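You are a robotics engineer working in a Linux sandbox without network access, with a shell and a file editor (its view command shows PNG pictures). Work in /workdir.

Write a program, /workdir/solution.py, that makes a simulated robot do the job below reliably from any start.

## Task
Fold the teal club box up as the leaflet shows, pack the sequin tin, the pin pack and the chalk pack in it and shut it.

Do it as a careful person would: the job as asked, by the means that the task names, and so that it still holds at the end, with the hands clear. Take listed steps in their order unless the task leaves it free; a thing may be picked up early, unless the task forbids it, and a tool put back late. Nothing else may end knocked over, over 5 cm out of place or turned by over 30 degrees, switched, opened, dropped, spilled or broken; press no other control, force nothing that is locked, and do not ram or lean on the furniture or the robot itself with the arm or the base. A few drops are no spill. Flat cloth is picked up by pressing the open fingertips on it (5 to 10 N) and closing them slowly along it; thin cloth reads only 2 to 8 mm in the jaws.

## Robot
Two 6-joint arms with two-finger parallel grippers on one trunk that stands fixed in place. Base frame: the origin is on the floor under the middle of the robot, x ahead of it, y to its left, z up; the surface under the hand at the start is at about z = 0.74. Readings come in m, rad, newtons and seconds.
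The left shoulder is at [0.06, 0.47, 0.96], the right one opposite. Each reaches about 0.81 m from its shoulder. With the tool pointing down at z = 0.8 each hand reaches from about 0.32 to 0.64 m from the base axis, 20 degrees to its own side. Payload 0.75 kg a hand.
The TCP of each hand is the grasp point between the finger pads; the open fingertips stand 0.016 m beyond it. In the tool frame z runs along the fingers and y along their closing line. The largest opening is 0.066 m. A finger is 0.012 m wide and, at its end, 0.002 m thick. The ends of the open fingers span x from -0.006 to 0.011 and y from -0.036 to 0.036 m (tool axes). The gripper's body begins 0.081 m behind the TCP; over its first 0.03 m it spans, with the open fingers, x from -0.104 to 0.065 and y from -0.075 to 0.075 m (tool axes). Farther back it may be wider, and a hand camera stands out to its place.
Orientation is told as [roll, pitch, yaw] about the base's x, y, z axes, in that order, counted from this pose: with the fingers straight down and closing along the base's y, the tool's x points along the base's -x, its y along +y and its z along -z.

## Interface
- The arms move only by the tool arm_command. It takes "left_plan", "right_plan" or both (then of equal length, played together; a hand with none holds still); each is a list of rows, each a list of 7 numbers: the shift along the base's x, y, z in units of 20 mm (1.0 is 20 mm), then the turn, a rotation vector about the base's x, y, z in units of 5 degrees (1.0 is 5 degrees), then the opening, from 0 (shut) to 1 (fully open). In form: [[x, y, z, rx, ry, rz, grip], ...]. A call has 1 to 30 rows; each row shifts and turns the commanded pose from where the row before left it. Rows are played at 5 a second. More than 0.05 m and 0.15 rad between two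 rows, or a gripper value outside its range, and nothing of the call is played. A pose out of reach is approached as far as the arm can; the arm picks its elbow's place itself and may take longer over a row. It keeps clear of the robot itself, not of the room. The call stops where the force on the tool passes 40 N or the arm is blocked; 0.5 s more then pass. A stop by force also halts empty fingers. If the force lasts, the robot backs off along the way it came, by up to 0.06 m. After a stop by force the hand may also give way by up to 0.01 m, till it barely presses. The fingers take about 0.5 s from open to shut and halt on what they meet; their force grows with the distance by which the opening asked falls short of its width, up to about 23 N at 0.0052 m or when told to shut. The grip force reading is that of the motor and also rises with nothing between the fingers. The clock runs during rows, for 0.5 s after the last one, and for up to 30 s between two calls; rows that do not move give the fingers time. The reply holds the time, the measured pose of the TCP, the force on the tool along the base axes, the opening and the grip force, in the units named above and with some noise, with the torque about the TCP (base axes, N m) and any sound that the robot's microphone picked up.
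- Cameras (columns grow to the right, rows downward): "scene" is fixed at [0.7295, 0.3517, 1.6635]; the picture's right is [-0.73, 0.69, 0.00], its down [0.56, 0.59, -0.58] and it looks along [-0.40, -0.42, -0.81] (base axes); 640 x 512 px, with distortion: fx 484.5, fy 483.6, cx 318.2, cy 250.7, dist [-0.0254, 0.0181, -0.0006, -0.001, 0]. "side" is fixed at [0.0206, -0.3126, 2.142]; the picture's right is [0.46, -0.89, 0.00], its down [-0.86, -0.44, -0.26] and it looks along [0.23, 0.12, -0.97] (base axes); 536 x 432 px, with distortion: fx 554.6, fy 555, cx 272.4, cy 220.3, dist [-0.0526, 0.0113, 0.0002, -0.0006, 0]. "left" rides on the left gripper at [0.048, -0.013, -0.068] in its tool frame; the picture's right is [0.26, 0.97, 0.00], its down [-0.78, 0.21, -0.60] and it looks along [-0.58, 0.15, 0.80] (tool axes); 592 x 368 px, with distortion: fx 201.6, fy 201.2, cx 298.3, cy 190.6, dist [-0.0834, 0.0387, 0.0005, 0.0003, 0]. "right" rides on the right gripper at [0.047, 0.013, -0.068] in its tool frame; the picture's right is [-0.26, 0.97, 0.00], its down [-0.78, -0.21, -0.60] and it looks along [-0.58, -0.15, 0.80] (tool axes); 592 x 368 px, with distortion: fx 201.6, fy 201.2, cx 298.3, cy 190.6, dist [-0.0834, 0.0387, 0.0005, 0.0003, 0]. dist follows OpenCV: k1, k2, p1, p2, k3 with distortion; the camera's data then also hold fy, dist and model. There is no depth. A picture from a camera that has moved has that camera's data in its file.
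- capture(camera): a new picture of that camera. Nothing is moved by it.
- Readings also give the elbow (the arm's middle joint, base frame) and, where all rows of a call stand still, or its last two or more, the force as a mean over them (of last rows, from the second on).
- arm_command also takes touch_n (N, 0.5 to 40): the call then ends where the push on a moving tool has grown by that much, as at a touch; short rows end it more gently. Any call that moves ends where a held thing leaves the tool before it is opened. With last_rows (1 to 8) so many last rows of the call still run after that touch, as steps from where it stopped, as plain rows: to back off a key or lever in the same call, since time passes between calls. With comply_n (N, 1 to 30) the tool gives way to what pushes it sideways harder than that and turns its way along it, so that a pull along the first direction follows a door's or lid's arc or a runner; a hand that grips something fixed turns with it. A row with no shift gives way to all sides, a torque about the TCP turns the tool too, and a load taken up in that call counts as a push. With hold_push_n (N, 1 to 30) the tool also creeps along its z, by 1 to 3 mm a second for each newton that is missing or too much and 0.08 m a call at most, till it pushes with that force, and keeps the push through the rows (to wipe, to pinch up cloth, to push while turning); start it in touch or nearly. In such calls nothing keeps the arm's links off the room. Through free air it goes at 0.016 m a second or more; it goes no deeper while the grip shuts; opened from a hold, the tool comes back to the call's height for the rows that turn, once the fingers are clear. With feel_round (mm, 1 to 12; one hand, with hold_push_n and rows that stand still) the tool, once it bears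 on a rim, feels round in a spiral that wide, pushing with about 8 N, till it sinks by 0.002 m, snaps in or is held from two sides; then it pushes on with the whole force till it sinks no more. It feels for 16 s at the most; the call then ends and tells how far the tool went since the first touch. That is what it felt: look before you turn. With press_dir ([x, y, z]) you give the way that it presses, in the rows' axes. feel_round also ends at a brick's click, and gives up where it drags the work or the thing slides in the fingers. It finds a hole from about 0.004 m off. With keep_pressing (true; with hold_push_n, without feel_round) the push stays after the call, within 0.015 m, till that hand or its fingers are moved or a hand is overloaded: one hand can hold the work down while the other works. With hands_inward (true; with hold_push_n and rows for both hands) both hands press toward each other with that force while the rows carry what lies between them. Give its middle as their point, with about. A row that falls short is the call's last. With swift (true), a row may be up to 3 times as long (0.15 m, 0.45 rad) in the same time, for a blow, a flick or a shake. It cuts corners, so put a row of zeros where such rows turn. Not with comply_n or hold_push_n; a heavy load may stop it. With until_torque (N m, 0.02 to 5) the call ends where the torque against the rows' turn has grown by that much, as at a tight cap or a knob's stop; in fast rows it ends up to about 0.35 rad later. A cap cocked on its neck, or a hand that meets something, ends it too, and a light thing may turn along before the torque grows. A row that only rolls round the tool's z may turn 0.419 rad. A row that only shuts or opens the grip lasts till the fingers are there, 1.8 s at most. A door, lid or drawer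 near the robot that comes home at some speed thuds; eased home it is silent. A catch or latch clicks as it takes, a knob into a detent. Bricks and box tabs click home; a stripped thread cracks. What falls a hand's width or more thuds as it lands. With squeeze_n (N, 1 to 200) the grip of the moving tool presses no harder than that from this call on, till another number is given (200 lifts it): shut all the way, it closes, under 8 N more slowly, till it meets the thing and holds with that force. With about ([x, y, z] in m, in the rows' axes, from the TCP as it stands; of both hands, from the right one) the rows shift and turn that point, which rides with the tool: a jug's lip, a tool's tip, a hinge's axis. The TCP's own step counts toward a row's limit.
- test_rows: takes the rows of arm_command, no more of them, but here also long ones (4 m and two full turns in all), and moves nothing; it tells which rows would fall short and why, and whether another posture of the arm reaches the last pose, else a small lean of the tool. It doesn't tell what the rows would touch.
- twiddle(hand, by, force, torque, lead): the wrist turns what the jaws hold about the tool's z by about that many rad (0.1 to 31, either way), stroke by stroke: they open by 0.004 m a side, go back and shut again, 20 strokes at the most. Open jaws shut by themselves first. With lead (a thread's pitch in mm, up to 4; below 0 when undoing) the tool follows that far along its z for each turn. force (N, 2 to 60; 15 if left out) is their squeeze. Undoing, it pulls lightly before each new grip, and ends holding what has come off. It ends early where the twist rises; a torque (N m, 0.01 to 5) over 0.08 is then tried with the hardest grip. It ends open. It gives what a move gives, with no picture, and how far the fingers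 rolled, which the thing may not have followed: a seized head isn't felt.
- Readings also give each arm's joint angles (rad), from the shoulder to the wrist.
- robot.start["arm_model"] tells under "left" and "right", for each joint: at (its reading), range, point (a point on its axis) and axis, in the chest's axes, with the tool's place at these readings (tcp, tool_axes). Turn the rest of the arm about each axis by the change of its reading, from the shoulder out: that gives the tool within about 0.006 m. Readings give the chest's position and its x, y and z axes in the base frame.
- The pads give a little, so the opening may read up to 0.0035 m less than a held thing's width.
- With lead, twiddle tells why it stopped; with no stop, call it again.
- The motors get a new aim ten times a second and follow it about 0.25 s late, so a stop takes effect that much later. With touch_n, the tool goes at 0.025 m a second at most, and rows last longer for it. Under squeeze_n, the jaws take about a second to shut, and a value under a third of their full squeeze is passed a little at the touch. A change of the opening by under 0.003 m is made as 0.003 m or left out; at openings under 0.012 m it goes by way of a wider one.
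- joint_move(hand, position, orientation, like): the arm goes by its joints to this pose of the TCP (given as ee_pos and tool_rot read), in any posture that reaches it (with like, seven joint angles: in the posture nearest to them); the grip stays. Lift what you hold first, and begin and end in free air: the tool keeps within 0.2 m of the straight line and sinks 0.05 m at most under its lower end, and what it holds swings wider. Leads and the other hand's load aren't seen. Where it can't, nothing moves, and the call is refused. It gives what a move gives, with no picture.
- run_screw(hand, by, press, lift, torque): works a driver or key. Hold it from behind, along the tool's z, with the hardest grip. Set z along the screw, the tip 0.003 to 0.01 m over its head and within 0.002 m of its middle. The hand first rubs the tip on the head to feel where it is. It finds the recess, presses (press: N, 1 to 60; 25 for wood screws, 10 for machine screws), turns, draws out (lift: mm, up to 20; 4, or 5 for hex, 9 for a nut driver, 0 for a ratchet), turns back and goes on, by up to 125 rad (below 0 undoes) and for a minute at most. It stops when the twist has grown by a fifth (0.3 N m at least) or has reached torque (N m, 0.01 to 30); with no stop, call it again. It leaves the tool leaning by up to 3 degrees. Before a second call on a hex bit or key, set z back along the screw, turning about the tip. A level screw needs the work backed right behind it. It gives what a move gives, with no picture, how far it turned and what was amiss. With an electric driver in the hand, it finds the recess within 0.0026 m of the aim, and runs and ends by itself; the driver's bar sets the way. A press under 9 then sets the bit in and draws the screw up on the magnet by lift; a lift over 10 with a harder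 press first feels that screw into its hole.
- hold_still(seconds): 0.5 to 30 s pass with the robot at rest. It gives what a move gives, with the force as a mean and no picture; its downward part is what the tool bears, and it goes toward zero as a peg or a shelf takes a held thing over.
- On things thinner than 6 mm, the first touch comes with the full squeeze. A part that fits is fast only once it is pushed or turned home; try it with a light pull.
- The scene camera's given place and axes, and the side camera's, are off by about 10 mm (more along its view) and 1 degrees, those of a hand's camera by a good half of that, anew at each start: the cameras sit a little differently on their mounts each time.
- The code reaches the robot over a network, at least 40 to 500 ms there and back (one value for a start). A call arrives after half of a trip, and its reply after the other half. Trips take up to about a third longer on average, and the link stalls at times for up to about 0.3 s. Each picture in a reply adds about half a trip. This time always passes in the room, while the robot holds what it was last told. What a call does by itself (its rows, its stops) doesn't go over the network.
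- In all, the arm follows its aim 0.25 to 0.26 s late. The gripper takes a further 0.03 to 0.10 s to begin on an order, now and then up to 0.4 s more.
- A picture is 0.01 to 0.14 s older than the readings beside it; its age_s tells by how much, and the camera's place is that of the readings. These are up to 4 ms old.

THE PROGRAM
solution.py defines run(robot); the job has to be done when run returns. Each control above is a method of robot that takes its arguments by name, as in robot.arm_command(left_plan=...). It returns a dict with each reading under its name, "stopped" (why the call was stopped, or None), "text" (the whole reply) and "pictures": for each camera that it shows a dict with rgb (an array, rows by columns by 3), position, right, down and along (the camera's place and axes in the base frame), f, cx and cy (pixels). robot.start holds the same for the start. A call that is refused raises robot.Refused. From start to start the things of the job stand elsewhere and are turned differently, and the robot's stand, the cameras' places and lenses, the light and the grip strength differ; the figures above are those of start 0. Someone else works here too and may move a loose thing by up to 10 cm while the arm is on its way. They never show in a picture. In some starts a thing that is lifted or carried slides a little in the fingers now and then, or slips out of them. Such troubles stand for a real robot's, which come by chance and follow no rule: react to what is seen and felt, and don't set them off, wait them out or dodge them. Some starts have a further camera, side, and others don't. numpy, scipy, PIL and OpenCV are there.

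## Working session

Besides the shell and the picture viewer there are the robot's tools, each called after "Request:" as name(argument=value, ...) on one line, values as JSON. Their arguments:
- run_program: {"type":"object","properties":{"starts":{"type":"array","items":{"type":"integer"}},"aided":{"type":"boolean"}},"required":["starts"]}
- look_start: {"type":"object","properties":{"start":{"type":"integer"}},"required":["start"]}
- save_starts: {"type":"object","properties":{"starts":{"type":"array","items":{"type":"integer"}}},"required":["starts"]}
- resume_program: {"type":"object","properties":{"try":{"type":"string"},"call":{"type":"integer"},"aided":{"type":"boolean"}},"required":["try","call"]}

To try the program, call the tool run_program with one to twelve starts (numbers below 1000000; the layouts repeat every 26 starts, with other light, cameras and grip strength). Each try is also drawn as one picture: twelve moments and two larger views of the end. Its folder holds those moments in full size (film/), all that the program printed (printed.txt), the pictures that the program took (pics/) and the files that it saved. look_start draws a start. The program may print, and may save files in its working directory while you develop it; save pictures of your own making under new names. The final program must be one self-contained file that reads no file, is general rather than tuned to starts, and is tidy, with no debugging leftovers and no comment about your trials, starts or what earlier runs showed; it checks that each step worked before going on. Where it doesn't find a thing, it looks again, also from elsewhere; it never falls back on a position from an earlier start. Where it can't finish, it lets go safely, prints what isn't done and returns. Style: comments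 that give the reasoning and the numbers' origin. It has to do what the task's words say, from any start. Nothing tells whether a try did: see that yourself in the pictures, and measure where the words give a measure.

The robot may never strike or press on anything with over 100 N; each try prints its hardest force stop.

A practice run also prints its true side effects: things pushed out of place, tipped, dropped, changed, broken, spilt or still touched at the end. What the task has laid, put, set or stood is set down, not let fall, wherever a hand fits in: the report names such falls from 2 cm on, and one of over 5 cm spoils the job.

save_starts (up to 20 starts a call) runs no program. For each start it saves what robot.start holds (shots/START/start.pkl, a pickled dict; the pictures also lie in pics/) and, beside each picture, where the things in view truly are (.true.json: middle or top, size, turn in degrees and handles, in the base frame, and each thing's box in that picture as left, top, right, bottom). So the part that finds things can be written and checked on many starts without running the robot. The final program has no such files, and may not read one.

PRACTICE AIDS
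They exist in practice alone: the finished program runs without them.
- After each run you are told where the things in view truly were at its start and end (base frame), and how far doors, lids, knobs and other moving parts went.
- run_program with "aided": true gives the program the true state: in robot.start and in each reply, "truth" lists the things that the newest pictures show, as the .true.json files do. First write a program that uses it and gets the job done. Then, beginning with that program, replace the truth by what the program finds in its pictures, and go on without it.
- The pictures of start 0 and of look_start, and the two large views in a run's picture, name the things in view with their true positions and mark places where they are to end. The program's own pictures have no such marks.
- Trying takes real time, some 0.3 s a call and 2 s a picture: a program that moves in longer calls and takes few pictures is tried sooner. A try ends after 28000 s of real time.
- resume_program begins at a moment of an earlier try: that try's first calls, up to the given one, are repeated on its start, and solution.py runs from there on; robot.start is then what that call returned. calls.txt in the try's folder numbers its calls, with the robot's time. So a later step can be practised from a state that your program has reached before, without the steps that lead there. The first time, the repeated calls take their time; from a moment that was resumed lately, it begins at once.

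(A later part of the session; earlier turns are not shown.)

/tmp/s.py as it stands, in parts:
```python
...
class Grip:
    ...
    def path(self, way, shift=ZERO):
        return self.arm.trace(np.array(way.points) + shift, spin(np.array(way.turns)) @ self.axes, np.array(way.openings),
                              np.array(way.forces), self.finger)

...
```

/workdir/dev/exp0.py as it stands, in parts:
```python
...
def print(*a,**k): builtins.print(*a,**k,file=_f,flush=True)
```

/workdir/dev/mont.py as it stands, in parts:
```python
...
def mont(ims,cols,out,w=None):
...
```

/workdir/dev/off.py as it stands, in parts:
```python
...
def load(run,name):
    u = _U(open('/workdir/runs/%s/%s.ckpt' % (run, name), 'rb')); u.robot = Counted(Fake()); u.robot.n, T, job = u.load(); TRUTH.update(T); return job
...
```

```bash
cd /workdir/runs; ls 081_start1041 081_start1041/film; ls 081_start1041/pics | wc -l; tail -60 081_start1041/calls.txt | cut -c1-200
```

```text
081_start1041:
calls.txt
film
film.png
pics
printed.txt
solution.py

081_start1041/film:
00_0s.png
01_33s.png
02_75s.png
03_113s.png
04_160s.png
05_229s.png
06_339s.png
07_479s.png
08_668s.png
09_786s.png
10_923s.png
11_1051s.png
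250
319 878.3 s arm_command
320 880.7 s arm_command
321 883.8 s arm_command
322 888.1 s arm_command
323 891.9 s arm_command
324 892.0 s capture
325 894.5 s arm_command
326 898.7 s arm_command
327 901.7 s arm_command
328 903.9 s arm_command
329 905.9 s arm_command
330 908.0 s arm_command
331 908.1 s capture
332 912.6 s arm_command
333 912.7 s capture
334 912.9 s capture
335 913.0 s capture
336 920.5 s arm_command
337 920.6 s capture
338 923.1 s arm_command
339 925.5 s arm_command
340 932.1 s arm_command
341 935.4 s arm_command
342 936.3 s arm_command
343 938.3 s arm_command
344 941.9 s arm_command
345 944.4 s arm_command
346 947.6 s arm_command
347 948.8 s arm_command
348 951.1 s arm_command
349 953.0 s arm_command
350 954.8 s arm_command
351 956.6 s arm_command
352 958.4 s arm_command
353 960.9 s arm_command
354 963.0 s arm_command
355 968.8 s arm_command
356 968.9 s capture
357 975.6 s arm_command
358 978.8 s arm_command
359 978.9 s capture
360 979.1 s capture
361 979.2 s capture
362 997.7 s arm_command
363 997.8 s capture
364 1001.1 s arm_command
365 1001.2 s capture
366 1001.4 s capture
367 1001.6 s capture
368 1018.2 s arm_command
369 1018.3 s capture
370 1021.0 s arm_command
371 1021.1 s capture
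372 1021.3 s capture
373 1021.5 s capture
374 1038.2 s arm_command
375 1039.2 s arm_command
376 1045.8 s arm_command
377 1048.0 s arm_command
378 1051.0 s arm_command
```

View /workdir/runs/081_start1041/film.png

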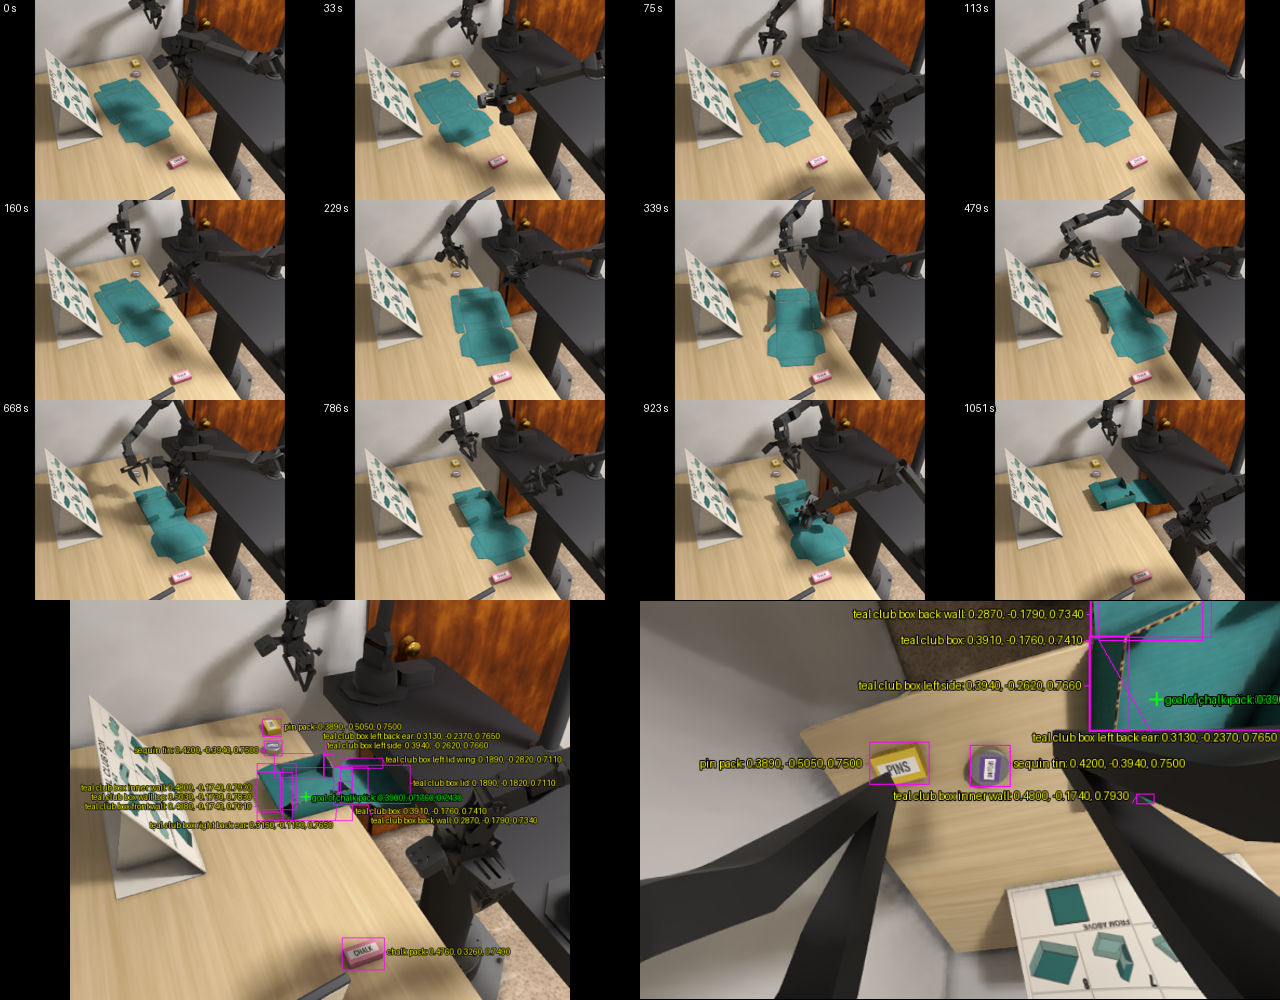

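```bash
cd /workdir/runs/081_start1041; ls pics | grep png | tail -42 | tr '\n' ' '; cat /workdir/dev/mont.py; sed -n 250,320p calls.txt | awk '{printf "%s:%s:%s ", $1,$2,substr($4,1,4)}'
```

```text
283_left.png 284_right.png 285_left.png 289_left.png 300_left.png 302_right.png 303_left.png 304_right.png 307_left.png 318_left.png 321_right.png 322_left.png 323_right.png 327_left.png 336_left.png 339_right.png 340_left.png 341_right.png 344_left.png 359_left.png 362_right.png 363_left.png 364_right.png 366_left.png 375_right.png 382_right.png 384_left.png 385_right.png 386_left.png 388_left.png 408_left.png 412_right.png 413_left.png 414_right.png 416_left.png 418_right.png 419_left.png 420_right.png 422_left.png 424_right.png 425_left.png 426_right.png import sys,cv2,numpy as np,glob,os
def mont(ims,cols,out,w=None):
    H=max(i.shape[0] for i in ims); W=max(i.shape[1] for i in ims)
    T=[]
    for i in ims:
        s=min(W/i.shape[1],H/i.shape[0]); t=np.zeros((H,W,3),np.uint8); t[:i.shape[0],:i.shape[1]]=i; T.append(t)
    while len(T)%cols: T.append(T[0]*0)
    M=np.vstack([np.hstack(T[j:j+cols]) for j in range(0,len(T),cols)])
    if w: M=cv2.resize(M,(w,int(M.shape[0]*w/M.shape[1])),interpolation=cv2.INTER_AREA)
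    cv2.imwrite(out,M,[1,88])
if __name__=='__main__':
    cols=int(sys.argv[1]); w=int(sys.argv[2]); ims=[]
    for f in sys.argv[3:]:
        im=cv2.imread(f); cv2.putText(im,os.path.basename(f)[:-4],(5,20),0,.6,(0,0,255),2); ims.append(im)
    mont(ims,cols,'/tmp/m.jpg',w)
250:659.3:arm_ 251:661.3:arm_ 252:668.0:arm_ 253:670.8:arm_ 254:670.9:capt 255:675.2:arm_ 256:675.3:capt 257:675.5:capt 258:675.7:capt 259:686.1:arm_ 260:689.1:arm_ 261:689.2:capt 262:691.7:arm_ 263:698.4:arm_ 264:705.0:arm_ 265:706.0:arm_ 266:708.6:hold 267:711.0:arm_ 268:712.8:arm_ 269:719.5:arm_ 270:726.1:arm_ 271:726.2:capt 272:732.9:arm_ 273:734.5:arm_ 274:734.6:capt 275:734.8:capt 276:735.0:capt 277:745.0:arm_ 278:751.2:arm_ 279:751.3:capt 280:753.8:arm_ 281:757.6:arm_ 282:762.4:arm_ 283:765.0:hold 284:767.4:arm_ 285:769.2:arm_ 286:775.9:arm_ 287:782.5:arm_ 288:782.6:capt 289:785.9:arm_ 290:786.0:capt 291:786.2:capt 292:786.4:capt 293:797.6:arm_ 294:802.4:arm_ 295:802.5:capt 296:805.0:arm_ 297:811.4:arm_ 298:813.0:arm_ 299:816.6:arm_ 300:820.8:arm_ 301:822.4:arm_ 302:829.0:arm_ 303:830.4:arm_ 304:835.0:hold 305:837.8:arm_ 306:839.9:arm_ 307:846.6:arm_ 308:848.2:arm_ 309:848.3:capt 310:855.0:arm_ 311:859.5:arm_ 312:859.6:capt 313:859.8:capt 314:860.0:capt 315:869.0:arm_ 316:869.1:capt 317:871.7:arm_ 318:875.1:arm_ 319:878.3:arm_ 320:880.7:arm_ 
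```

```bash
cd /workdir/runs/081_start1041/pics; python3 /workdir/dev/mont.py 3 1500 359_left.png 362_right.png 366_left.png 375_right.png 382_right.png 384_left.png 388_left.png 408_left.png 412_right.png
```

```text
(no output)
```

View /tmp/m.jpg

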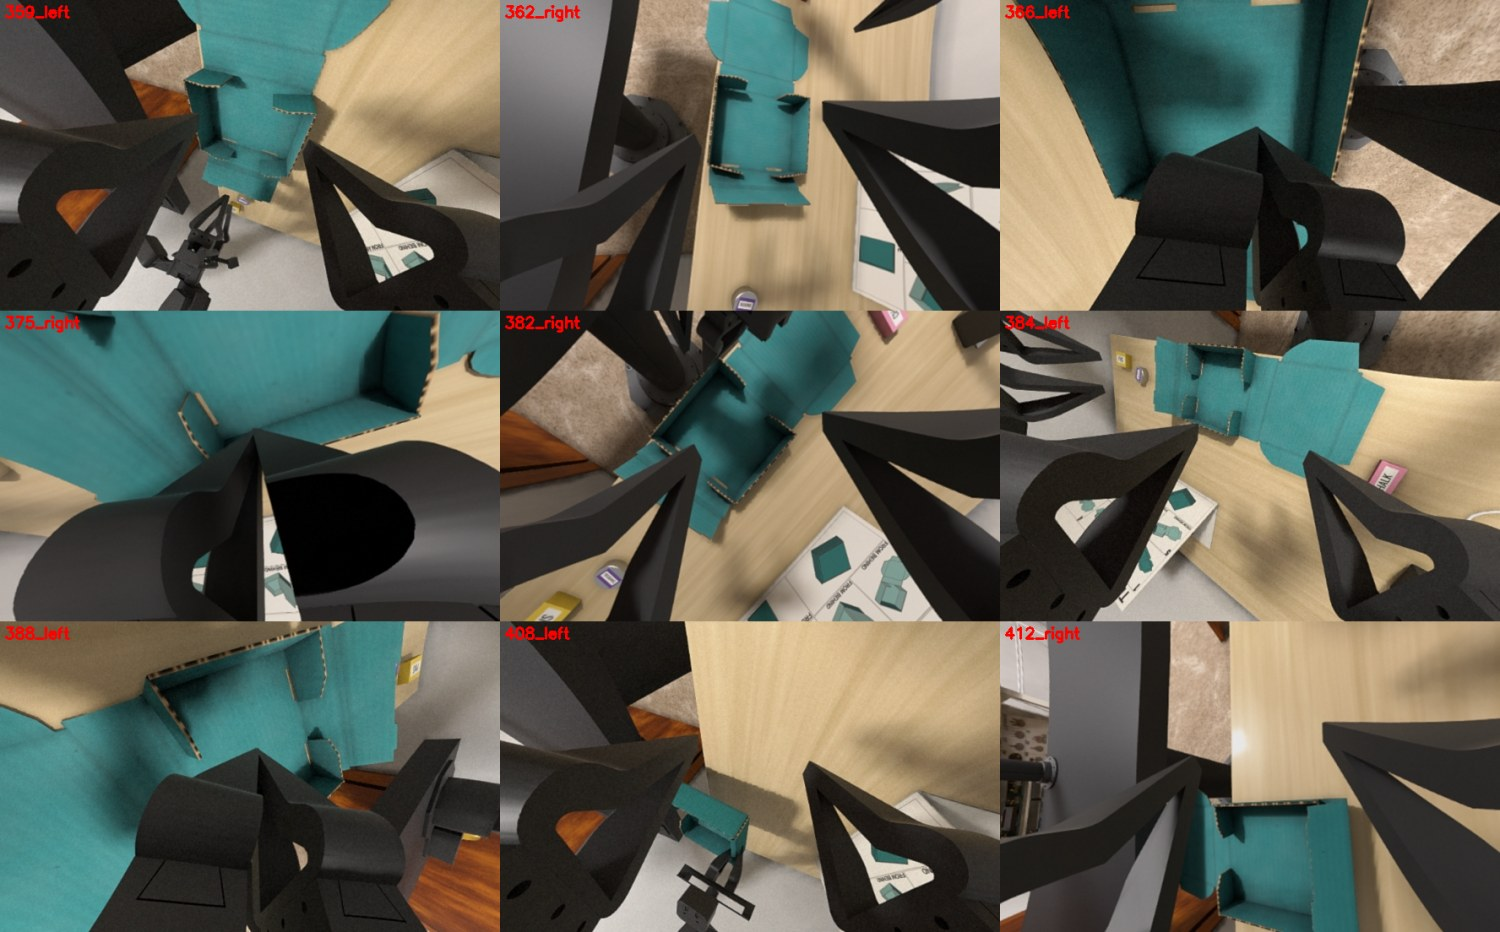

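```bash
cd /workdir/runs/081_start1041/pics; python3 -c "
import cv2
a=cv2.imread('408_left.png')[150:350,170:370]; cv2.imwrite('/tmp/m.jpg',cv2.resize(a,None,fx=4,fy=4,interpolation=cv2.INTER_CUBIC))"; ls | grep '^4[01]\|^39'; cat 408_left.json | head -c 900
```

```text
408_left.json
408_left.png
412_right.json
412_right.png
413_left.json
413_left.png
414_right.json
414_right.png
416_left.json
416_left.png
418_right.json
418_right.png
419_left.json
419_left.png
{"position": [0.4874, 0.1838, 0.9744], "right": [0.9277, 0.1492, -0.3424], "down": [0.3617, -0.5883, 0.7233], "along": [-0.0934, -0.7947, -0.5997], "f": 201.6, "cx": 298.3, "cy": 190.6, "fy": 201.2, "dist": [-0.0834, 0.0387, 0.0005, 0.0003, 0], "model": "radial", "age_s": 0.047}
```

View /tmp/m.jpg

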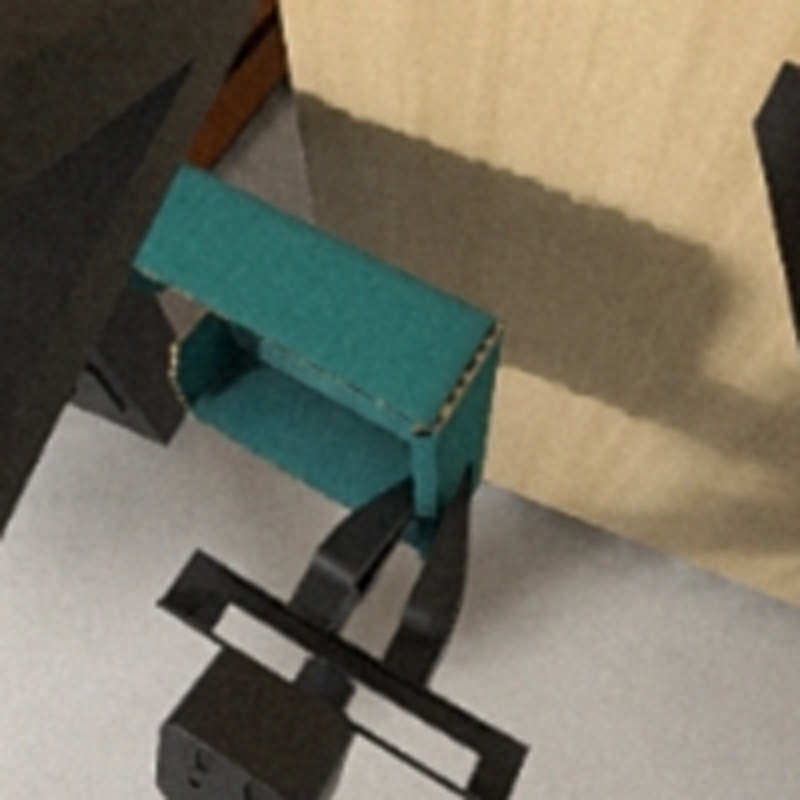

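```bash
cd /workdir; cat dev/t_back.py; cut -c1-150 runs/080_start142/out.txt | head -40; grep -h "^back " runs/07[468]_start*/out.txt | cut -d'|' -f2-5 | cut -c1-110
```

```text
def main(robot):
    run, P = queued()
    job = restore(robot, run, "wings"); job.seen=job.box; job.doubted=None; job.holds.clear()
    for arm in job.arms.values(): arm.aim, arm.aim_doubt, arm.goal, arm.trim = (arm.read_place, arm.read_axes), vec(1, 1), Path(arm.q, arm.opening), np.zeros(6)
    def follow(grip, way, shift=ZERO):
        if len(way.points) < 35: return Job.follow(job, grip, way, shift)
        for p in way.pieces(4):
            m = Job.follow(job, grip, p, shift); job.take(job.robot.hold_still(seconds=.5)); truth(job.robot.capture(camera='scene')); say(job, 'r %.0f %.0f'%(p.boxes[-1].state['back'],p.boxes[-1].state['lid']), grip, ['back', 'lid', 'flap'])
        return m
    if P.get('trace'): job.follow = follow
    job.lift_lid(); job.look({'back': 34, 'lid': 5, 'flap': 56}); log('DONE')
Q '078_start142', dict(trace=1)
pair 3 208 1.37 left 0.77 0.6 52.08
confirm 0 58
hold 1095s r tip -51.5 -15.7 3.7 | miss -2.6 0.1 0.7 | F -0 0 22 |  | box 423.0 -135.6 5.0 0.0
r 0 0 1099s l tip -18.2 312.8 16.6 | miss -0.4 -0.3 -2.0 | F -0 1 1 | 0.0 -0.0 67.8
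r 0 0 1101s l tip -22.0 289.7 2.2 | miss -4.2 -4.8 0.7 | F -2 1 0 | 0.0 -0.0 67.8
r 0 0 1104s l tip -22.0 282.7 0.9 | miss -4.3 -5.8 0.9 | F -0 3 -1 | 0.0 1.2 67.7
r 3 2 1106s l tip -22.7 277.3 16.9 | miss -5.0 -8.9 4.3 | F -0 2 -2 | 0.0 4.0 67.7
r 12 7 1109s l tip -21.7 259.2 40.1 | miss -4.2 -5.3 1.1 | F 0 1 -2 | 0.0 9.4 67.7
r 18 10 1111s l tip -20.8 250.9 64.8 | miss -3.3 -3.0 -0.7 | F 1 1 -2 | 0.0 12.2 67.7
r 30 11 1114s l tip -17.7 228.4 105.0 | miss -0.3 -1.1 0.4 | F -0 1 -2 | 0.0 12.9 67.7
r 42 12 1116s l tip -17.4 198.6 136.2 | miss -0.2 -0.6 0.3 | F -1 4 0 | 0.0 12.8 67.7
r 53 13 1119s l tip -16.8 166.5 156.2 | miss 0.2 -0.2 -1.2 | F -2 3 -1 | 0.0 12.6 67.7
r 65 15 1121s l tip -16.7 129.9 169.3 | miss 0.1 -0.5 -1.9 | F -1 3 0 | 0.0 11.6 67.7
r 77 16 1124s l tip -16.9 90.2 173.7 | miss -0.5 -1.5 -2.9 | F -1 3 0 | 81.1 10.6 67.7
r 89 17 1126s l tip -15.9 52.7 169.8 | miss 0.3 -0.3 -3.5 | F -1 5 1 | 90.5 14.7 67.7
r 92 17 1128s l tip -15.6 43.7 168.1 | miss 0.6 0.2 -3.1 | F -2 5 1 | 90.6 18.8 67.7
back 1133s l tip -15.4 43.4 168.1 | miss 0.7 -0.1 -3.1 | F -1 3 0 | 90.5 19.0
fit 553 617 {}
box c482 1154s q90 420 -133 5.1 (-3 2 0.4) front 91 top 83/80 inner 98 back 28/32 lid 9/4 flap 56 rs 93 rfe 90 rbe 89 rw 89 ls 91 lfe 89 lbe 88 lw 83
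item cha 67 [415. 341.  -1.] [  -6.    4. -180.] 0
DONE
 miss 0.0 -0.0 -3.2 | F -2 4 0 | 90.6 19.8
 miss -0.6 -0.1 -3.9 | F -2 3 0 | 90.6 19.1
 miss 0.5 0.3 -2.7 | F -1 3 0 | 90.6 19.9
 miss 0.6 1.7 -2.2 | F -2 5 0 | 90.6 17.6
 miss -0.4 -0.7 -2.9 | F -2 4 0 | 90.5 19.6
 miss 0.1 0.2 -1.4 | F -1 3 1 | 90.6 19.3
 miss -0.5 0.5 -2.7 | F -3 3 -1 | 90.5 19.3
 miss -0.2 -0.9 -3.2 | F 1 4 0 | 90.6 19.8
 miss 0.4 0.0 -0.9 | F -1 3 0 | 90.6 19.6
 miss 0.4 0.9 -1.4 | F -1 3 0 | 90.6 18.4
 miss 1.1 1.3 -2.6 | F -2 4 -0 | 90.6 19.4
 miss -1.7 1.2 -3.4 | F -2 4 0 | 90.6 19.2
 miss 0.9 0.7 -3.2 | F -3 4 1 | 90.6 19.3
 miss -0.0 1.4 -4.4 | F -2 4 1 | 90.6 19.0
 miss -0.3 1.0 -3.4 | F -2 5 -0 | 90.6 18.8
 miss 0.4 1.8 -1.7 | F 2 4 -0 | 90.5 19.0
 miss 0.3 -1.2 -0.4 | F -2 4 0 | 90.5 20.0
 miss 0.3 -1.1 -1.8 | F 2 4 2 | 90.6 20.4
 miss -1.4 -1.2 -1.7 | F -1 4 0 | 90.6 19.7
 miss 0.4 0.7 -1.9 | F -1 4 0 | 90.6 18.2
 miss -0.3 1.7 -4.0 | F -1 4 0 | 90.5 18.7
 miss 0.4 -0.7 -3.6 | F -1 4 1 | 90.6 20.1
 miss 1.3 -0.1 -2.4 | F -0 5 1 | 90.6 18.4
 miss 0.6 0.8 -2.0 | F -2 4 0 | 90.6 19.3
 miss -1.7 0.7 -2.9 | F -2 4 0 | 90.6 18.5
 miss -0.3 -0.0 -2.2 | F -2 4 -0 | 90.6 19.5
 miss -3.3 -1.8 -1.6 | F -1 3 1 | 0.0 -0.0 | box 425.8 -140.8 2.0 0.0
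 miss -4.0 -2.3 -1.6 | F -3 3 -1 | 0.0 29.7
 miss -4.0 -1.8 -2.4 | F -3 3 0 | 0.0 29.7
 miss -3.8 -1.3 -1.5 | F -2 3 -1 | 0.0 32.6
 miss -5.1 -1.7 -2.4 | F -2 3 -1 | 0.0 34.3
 miss -1.8 -1.4 -3.4 | F -2 4 -0 | 90.6 20.2
 miss 1.6 -1.4 -2.5 | F -2 3 0 | 90.6 19.8
```

```bash
cd /workdir; for s in 1043 1044; do python3 - <<E
import glob,os
L=[l.split() for l in open('runs/081_start$s/calls.txt')]
print($s, [(l[0],l[1]) for l in L if l[3].startswith('hold')])
E
done; grep -h "^===" runs/078_start142/out.txt; grep -h -A1 "^back " runs/07[468]_start*/out.txt | grep ^box | sed 's/.*) //' | cut -c1-60 | tr '\n' ';'
```

```text
1043 [('123', '283.2'), ('142', '346.8'), ('173', '434.3'), ('189', '477.1'), ('205', '519.9'), ('221', '572.9'), ('237', '616.4'), ('259', '682.8'), ('315', '824.4'), ('329', '853.7'), ('362', '938.1'), ('381', '986.5'), ('400', '1036.6'), ('415', '1080.0'), ('432', '1135.8'), ('449', '1190.4'), ('466', '1243.5'), ('483', '1297.4'), ('500', '1351.6')]
1044 [('126', '348.5'), ('146', '427.7'), ('176', '514.6'), ('192', '560.8'), ('208', '610.3'), ('224', '659.7'), ('240', '717.9'), ('255', '759.5'), ('270', '807.6'), ('291', '879.0'), ('364', '1090.6'), ('385', '1157.6'), ('405', '1219.0'), ('420', '1267.1'), ('437', '1329.2'), ('454', '1391.0')]
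=== mark surveyed call 49 96s
=== mark cleared call 91 172s
=== mark sides call 165 367s
=== mark ears call 266 672s
=== mark front call 326 830s
=== mark wings call 429 1088s
```

```bash
cd /workdir/runs; ls 081_start1043/film 081_start1044/film | tr '\n' ' '; sed -n '/^=== mark wings/,$p' 078_start142/out.txt | cut -c1-170 | head -40; ls 081_start1043/pics | grep png | tail -50 | tr '\n' ' '
```

```text
081_start1043/film: 00_0s.png 01_35s.png 02_90s.png 03_134s.png 04_201s.png 05_305s.png 06_494s.png 07_686s.png 08_851s.png 09_999s.png 10_1248s.png 11_1395s.png  081_start1044/film: 00_0s.png 01_34s.png 02_92s.png 03_141s.png 04_225s.png 05_319s.png 06_510s.png 07_715s.png 08_891s.png 09_1048s.png 10_1303s.png 11_1481s.png === mark wings call 429 1088s
pair 3 208 1.37 left 0.77 0.6 52.08
confirm 0 55
hold 1095s r tip -48.4 -16.0 3.9 | miss -0.0 -0.1 0.9 | F 0 -2 20 | 
back 1113s l tip -24.2 46.1 169.6 | miss -3.3 -1.8 -1.6 | F -1 3 1 | 0.0 -0.0 | box 425.8 -140.8 2.0 0.0
fit 448 592 {'flap': (39, 92), 'left wing': (27, 75)}
fit 449 589 {'flap': (39, 92), 'left wing': (27, 74)}
fit 449 590 {'flap': (39, 92), 'left wing': (28, 75)}
box c445 1133s q76 422 -138 2.4 (-4 1 0.3) back 0 lid 22/25 flap 68
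pair 3 106 1.56 left 0.98 0.58 44.39
confirm 0 49
hold 1152s r tip -27.4 -18.0 4.0 | miss 1.1 -0.4 1.0 | F 1 1 23 | 
back 1169s l tip 4.2 29.8 165.9 | miss -4.0 -2.3 -1.6 | F -3 3 -1 | 0.0 29.7
fit 455 586 {'flap': (39, 78), 'left wing': (33, 81)}
fit 446 563 {'left wing': (32, 80)}
fit 454 569 {'left wing': (32, 80)}
box c462 1190s q80 422 -138 2.4 (-4 3 0.3) top 88/80 back 0 lid 29 flap 67
pair 3 36 1.38 left 1.0 0.38 50.1
confirm 0 62
hold 1207s r tip 40.7 1.1 3.8 | miss -0.3 -1.5 0.8 | F -3 -1 21 | 
back 1224s l tip -20.1 15.8 158.1 | miss -4.0 -1.8 -2.4 | F -3 3 0 | 0.0 29.7
fit 492 517 {}
box c478 1235s q95 422 -137 2.3 (-4 3 0.3) top 88/80 back 0 lid 30 flap 67
pair 3 31 1.27 left 1.0 0.27 48.43
confirm 0 60
hold 1243s r tip 39.8 2.4 4.0 | miss -0.3 -0.1 1.0 | F -1 -1 21 | 
back 1260s l tip -20.7 13.6 157.4 | miss -3.8 -1.3 -1.5 | F -2 3 -1 | 0.0 32.6
fit 491 518 {}
box c493 1271s q95 422 -137 2.3 (-5 3 0.1) top 89/80 back 0 lid 33 flap 67
pair 3 8 1.02 left 1.0 0.02 45.2
confirm 0 60
hold 1279s r tip 40.7 1.0 3.9 | miss 0.9 -1.4 0.9 | F -0 -2 24 |  | box 427.4 -138.8 2.2 0.0
back 1297s l tip -22.4 8.0 153.1 | miss -5.1 -1.7 -2.4 | F -2 3 -1 | 0.0 34.3
fit 493 517 {}
box c508 1308s q95 423 -136 2.4 (-4 3 0.3) top 89/80 back 0 lid 35 flap 67
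pair 3 0 -inf
SETBACK the hands cannot both reach the box
fit 486 515 {}
box c516 1315s q94 423 -136 2.4 (-4 3 0.3) top 89/80 back 0 lid 36 flap 67
confirm 0 78
400_left.png 402_right.png 416_right.png 418_left.png 419_right.png 420_left.png 422_right.png 435_right.png 438_left.png 439_right.png 440_left.png 442_right.png 455_right.png 457_left.png 458_right.png 459_left.png 462_right.png 472_right.png 474_left.png 475_right.png 476_left.png 480_right.png 490_right.png 492_left.png 493_right.png 494_left.png 497_right.png 508_right.png 510_left.png 511_right.png 512_left.png 515_right.png 526_right.png 528_left.png 529_right.png 530_left.png 533_right.png 544_right.png 546_left.png 547_right.png 548_left.png 551_right.png 561_right.png 563_left.png 564_right.png 565_left.png 569_left.png 571_right.png 572_left.png 573_right.png 
```

View /workdir/runs/081_start1046/film.png

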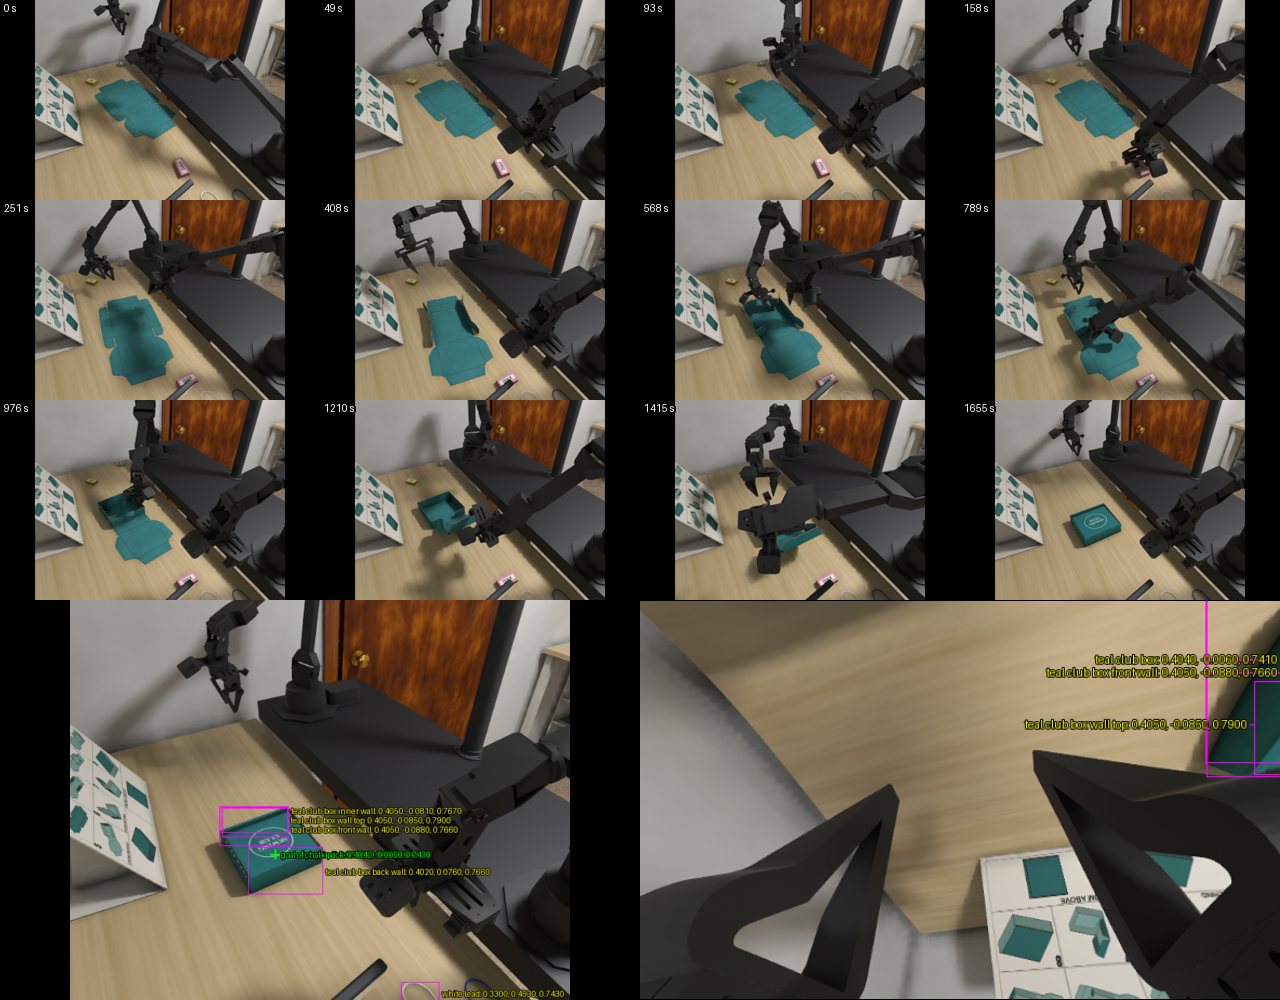

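```bash
cd /workdir/runs; cat 081_start1046/printed.txt; awk '{printf "%s:%d%s ", $1,$2,($4=="capture"?"c":($4=="hold_still"?"h":""))}' 081_start1046/calls.txt | cut -c1-4800; echo; grep -h "^STOP" 07[468]_start*/out.txt | sed 's/STOP call [0-9]* //' | cut -c1-70 | sort | uniq -c | sort -rn | head -20
```

```text
Looking again, since the left arm was stopped on its way.
The box is folded, packed and shut.
1:4 2:6 3:7c 4:7c 5:15 6:17 7:17c 8:22 9:22c 10:25 11:25c 12:28 13:29c 14:34 15:34c 16:37 17:37c 18:40 19:41c 20:44 21:45c 22:49 23:56 24:57 25:57c 26:60 27:60c 28:64 29:64c 30:71 31:73 32:73c 33:78 34:78c 35:84 36:85c 37:88 38:88c 39:92 40:93c 41:97 42:97c 43:97c 44:105 45:106c 46:113 47:115 48:115c 49:115c 50:116c 51:124 52:131 53:133 54:133c 55:138 56:140 57:140c 58:143 59:147 60:148 61:149 62:151 63:151c 64:154 65:157 66:159 67:161 68:165 69:166 70:167 71:168 72:172 73:173 74:176 75:178 76:178c 77:181 78:182c 79:189 80:190 81:190c 82:191c 83:191c 84:196 85:200 86:200c 87:202 88:209 89:211 90:213 91:213c 92:217 93:217c 94:218c 95:218c 96:223 97:226 98:227c 99:229 100:231 101:233 102:236 103:237c 104:240 105:241c 106:241c 107:242c 108:250 109:255 110:255c 111:258 112:262 113:264 114:268 115:273 116:274 117:281 118:285 119:302h 120:304 121:307 122:314 123:319 124:319c 125:321 126:321c 127:322c 128:322c 129:331 130:332c 131:335 132:340 133:342 134:346 135:350 136:352 137:359 138:362 139:379h 140:382 141:384 142:391 143:391c 144:397 145:397c 146:398c 147:398c 148:407 149:414 150:416 151:417c 152:419 153:422 154:425 155:431 156:431c 157:438 158:439 159:440c 160:440c 161:441c 162:449 163:453 164:454c 165:457 166:464 167:465 168:472 169:473 170:476h 171:478 172:481 173:487 174:491 175:492c 176:495 177:495c 178:495c 179:496c 180:501 181:502c 182:504 183:511 184:515 185:520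 186:523h 187:526 188:528 189:530 190:531c 191:538 192:543 193:544c 194:544c 195:545c 196:551 197:551c 198:554 199:561 200:568 201:575 202:576 203:579h 204:582 205:584 206:586 207:587c 208:594 209:600 210:601c 211:601c 212:602c 213:611 214:617 215:618c 216:620 217:623 218:630 219:633h 220:635 221:637 222:643 223:644c 224:647 225:647c 226:647c 227:648c 228:659 229:662 230:662c 231:665 232:672 233:678 234:681h 235:684 236:686 237:693 238:700 239:700c 240:707 241:707c 242:708c 243:708c 244:718 245:725 246:725c 247:728 248:732 249:737 250:740h 251:742 252:744 253:751 254:758 255:759c 256:762 257:763c 258:763c 259:764c 260:774 261:779 262:780c 263:782 264:789 265:791 266:795 267:799 268:801 269:808 270:809 271:814h 272:817 273:819 274:826 275:831 276:832c 277:839 278:843 279:843c 280:843c 281:844c 282:855 283:855c 284:858 285:861 286:865 287:867 288:871 289:875 290:879 291:880c 292:883 293:887 294:890 295:893 296:895 297:897 298:898c 299:904 300:904c 301:905c 302:905c 303:913 304:914c 305:916 306:919 307:926 308:929 309:931 310:934 311:938 312:940 313:942 314:947 315:948c 316:952 317:952c 318:953c 319:953c 320:961 321:968 322:970 323:970c 324:972 325:976 326:979 327:985 328:986c 329:989 330:990c 331:990c 332:991c 333:998 334:998c 335:1001 336:1007 337:1009 338:1012 339:1017 340:1018 341:1025 342:1026 343:1031h 344:1034 345:1036 346:1039 347:1039c 348:1045 349:1045c 350:1046c 351:1046c 352:1052 353:1056 354:1056c 355:1059 356:1063 357:1065 358:1069 359:1073 360:1075 361:1082 362:1085 363:1090h 364:1093 365:1095 366:1098 367:1099c 368:1104 369:1104c 370:1105c 371:1105c 372:1113 373:1113c 374:1116 375:1120 376:1121 377:1125 378:1130 379:1131 380:1138 381:1141 382:1146h 383:1149 384:1151 385:1155 386:1156c 387:1160 388:1160c 389:1160c 390:1161c 391:1170 392:1170c 393:1173 394:1175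 395:1182 396:1186 397:1191h 398:1196 399:1198 400:1205 401:1209 402:1210c 403:1213 404:1213c 405:1214c 406:1214c 407:1229 408:1235 409:1236c 410:1238 411:1240 412:1247 413:1250 414:1255h 415:1259 416:1261 417:1268 418:1274 419:1274c 420:1278 421:1278c 422:1278c 423:1279c 424:1285 425:1290 426:1290c 427:1293 428:1298 429:1301 430:1305 431:1306c 432:1310 433:1310c 434:1310c 435:1311c 436:1320 437:1327 438:1328 439:1330 440:1331 441:1332 442:1332c 443:1335 444:1338 445:1339 446:1342 447:1349 448:1350 449:1351 450:1352 451:1353c 452:1357 453:1358 454:1361 455:1362 456:1362c 457:1366 458:1366c 459:1367 460:1368c 461:1368c 462:1369c 463:1376 464:1378 465:1379 466:1380 467:1380c 468:1383 469:1386 470:1387 471:1390 472:1394 473:1395 474:1396 475:1397 476:1398c 477:1402 478:1403 479:1406 480:1407 481:1407c 482:1415 483:1419 484:1419c 485:1421 486:1421c 487:1421c 488:1422c 489:1429 490:1430 491:1431 492:1432 493:1432c 494:1436 495:1439 496:1440 497:1443 498:1447 499:1454 500:1458 501:1459 502:1460 503:1461 504:1461c 505:1465 506:1467 507:1470 508:1471 509:1471c 510:1475 511:1476c 512:1480 513:1481c 514:1481c 515:1482c 516:1487 517:1491 518:1497 519:1501 520:1503 521:1505 522:1506 523:1507 524:1510 525:1513 526:1513c 527:1517 528:1518c 529:1518c 530:1519c 531:1526 532:1529 533:1534 534:1534c 535:1538 536:1541 537:1544 538:1546 539:1549 540:1552 541:1552c 542:1555 543:1555c 544:1565 545:1566 546:1570 547:1573 548:1578 549:1581 550:1584 551:1587 552:1593 553:1596 554:1598 555:1602 556:1602c 557:1608 558:1608c 559:1609c 560:1609c 561:1616 562:1623 563:1624 564:1633h 565:1638 566:1638c 567:1642 

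      1 stopped in row 8 (left hand): the held thing left the tool; the comman
      1 stopped in row 7 (right hand): the held thing left the tool; the comma
      1 stopped in row 7 (left hand): the held thing left the tool; the comman
      1 stopped in row 6 (right hand): the held thing left the tool; the comma
      1 stopped in row 6 (right hand): the force on the tool passed its limit 
      1 stopped in row 30 (right hand): the held thing left the tool; the comm
      1 stopped in row 20 (left hand): the force on the tool passed its limit 
      1 stopped in row 11 (right hand): the held thing left the tool; the comm
      1 stopped in row 10 (left hand): the held thing left the tool; the comma
      1 stopped in row 1 (right hand): the held thing left the tool; the comma
      1 ['left hand out of reach, approached as far as the arm can: row 1 (row
```

```bash
cd /workdir/runs/081_start1046/pics; ls | grep png | tail -22 | tr '\n' ' '; ls | grep "side\|scene" | grep png | tr '\n' ' '; ls /workdir/shots/6/pics; python3 /workdir/dev/mont.py 3 1600 /workdir/shots/6/pics/*scene.png $(ls /workdir/shots/6/pics/*side.png 2>/dev/null) $(ls *left.png | tail -8 | head -5)
```

```text
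552_left.png 563_left.png 568_left.png 570_left.png 572_right.png 573_left.png 574_right.png 586_right.png 588_left.png 589_right.png 590_left.png 594_left.png 601_right.png 603_right.png 617_right.png 619_left.png 620_right.png 621_left.png 627_right.png 629_left.png 630_right.png 631_left.png 000_scene.png 000_side.png 004_scene.png 005_side.png 055_scene.png 056_side.png 000_left.json
000_left.png
000_left.true.json
000_right.json
000_right.png
000_right.true.json
000_scene.json
000_scene.png
000_scene.true.json
000_side.json
000_side.png
000_side.true.json
```

View /tmp/m.jpg

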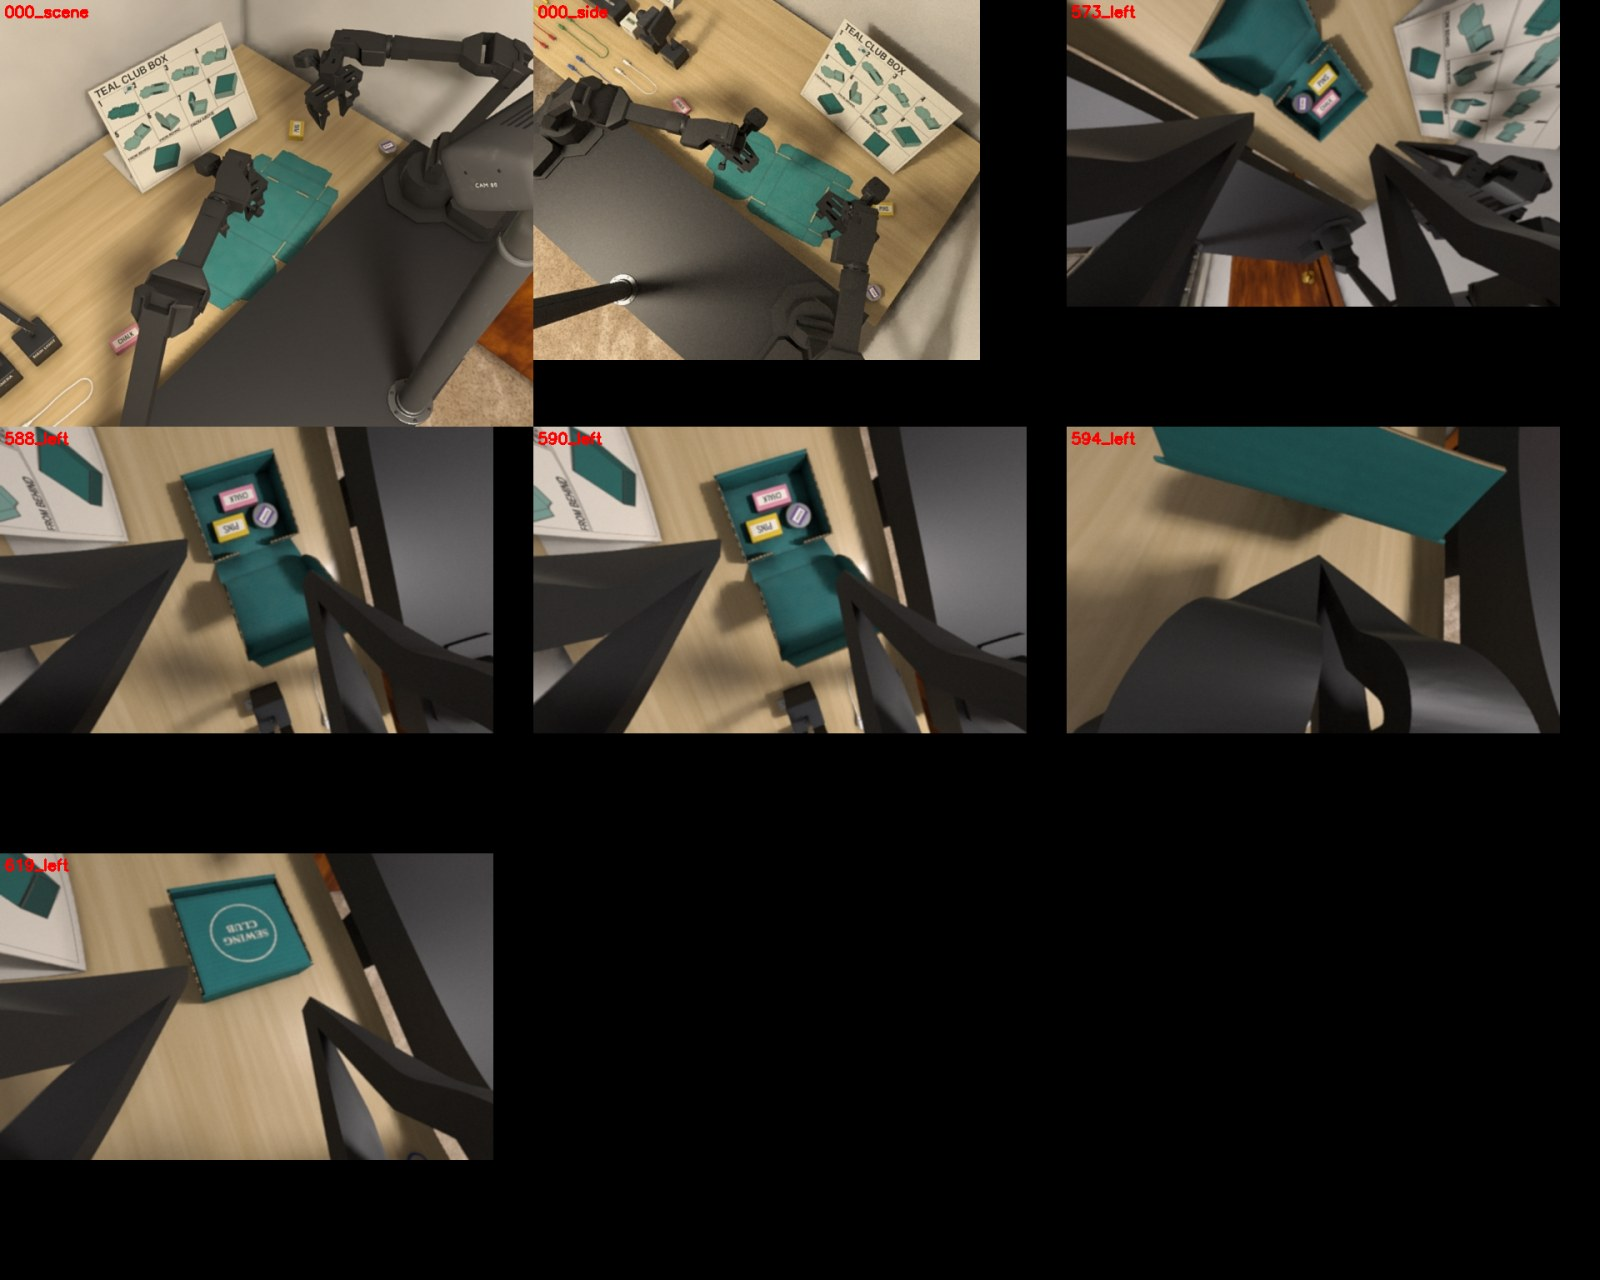

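```bash
cd /workdir; python3 - <<'E'
import json,glob,cv2,numpy as np
for n in range(26):
    T={t['name']:t for g in glob.glob('shots/%d/pics/*.true.json'%n) for t in json.load(open(g))['things']}
    if n==6: print([ (k,v.get('centre'),v.get('size')) for k,v in T.items() if not k.startswith('teal')])
    print(n, T.get('white lead',{}).get('centre'), end='; ')
def mask(p):
    return cv2.imread(p)
a=cv2.imread('shots/6/pics/000_side.png')[0:160,0:260]; b=cv2.imread('shots/6/pics/000_scene.png')[330:512,0:200]; c=cv2.imread('runs/081_start1046/pics/000_scene.png')[352:512,260:520]; d=cv2.imread('runs/081_start1046/pics/055_scene.png')
e=cv2.imread('runs/081_start1046/pics/056_side.png')
import sys; sys.path.insert(0,'dev'); from mont import mont
mont([cv2.resize(a,None,fx=2.4,fy=2.4),cv2.resize(b,None,fx=2.4,fy=2.4),d,e],2,'/tmp/m.jpg')
E
```

```text
0 None; 1 None; 2 None; 3 None; 4 None; 5 None; [('sequin tin', [0.244, -0.599, 0.75], [0.05, 0.05, 0.02]), ('pin pack', [0.48, -0.476, 0.75], [0.062, 0.042, 0.02]), ('chalk pack', [0.343, 0.277, 0.749], [0.07, 0.036, 0.019])]
6 None; 7 None; 8 None; 9 None; 10 None; 11 None; 12 None; 13 None; 14 None; 15 None; 16 None; 17 None; 18 None; 19 None; 20 None; 21 None; 22 None; 23 None; 24 None; 25 None; 
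```

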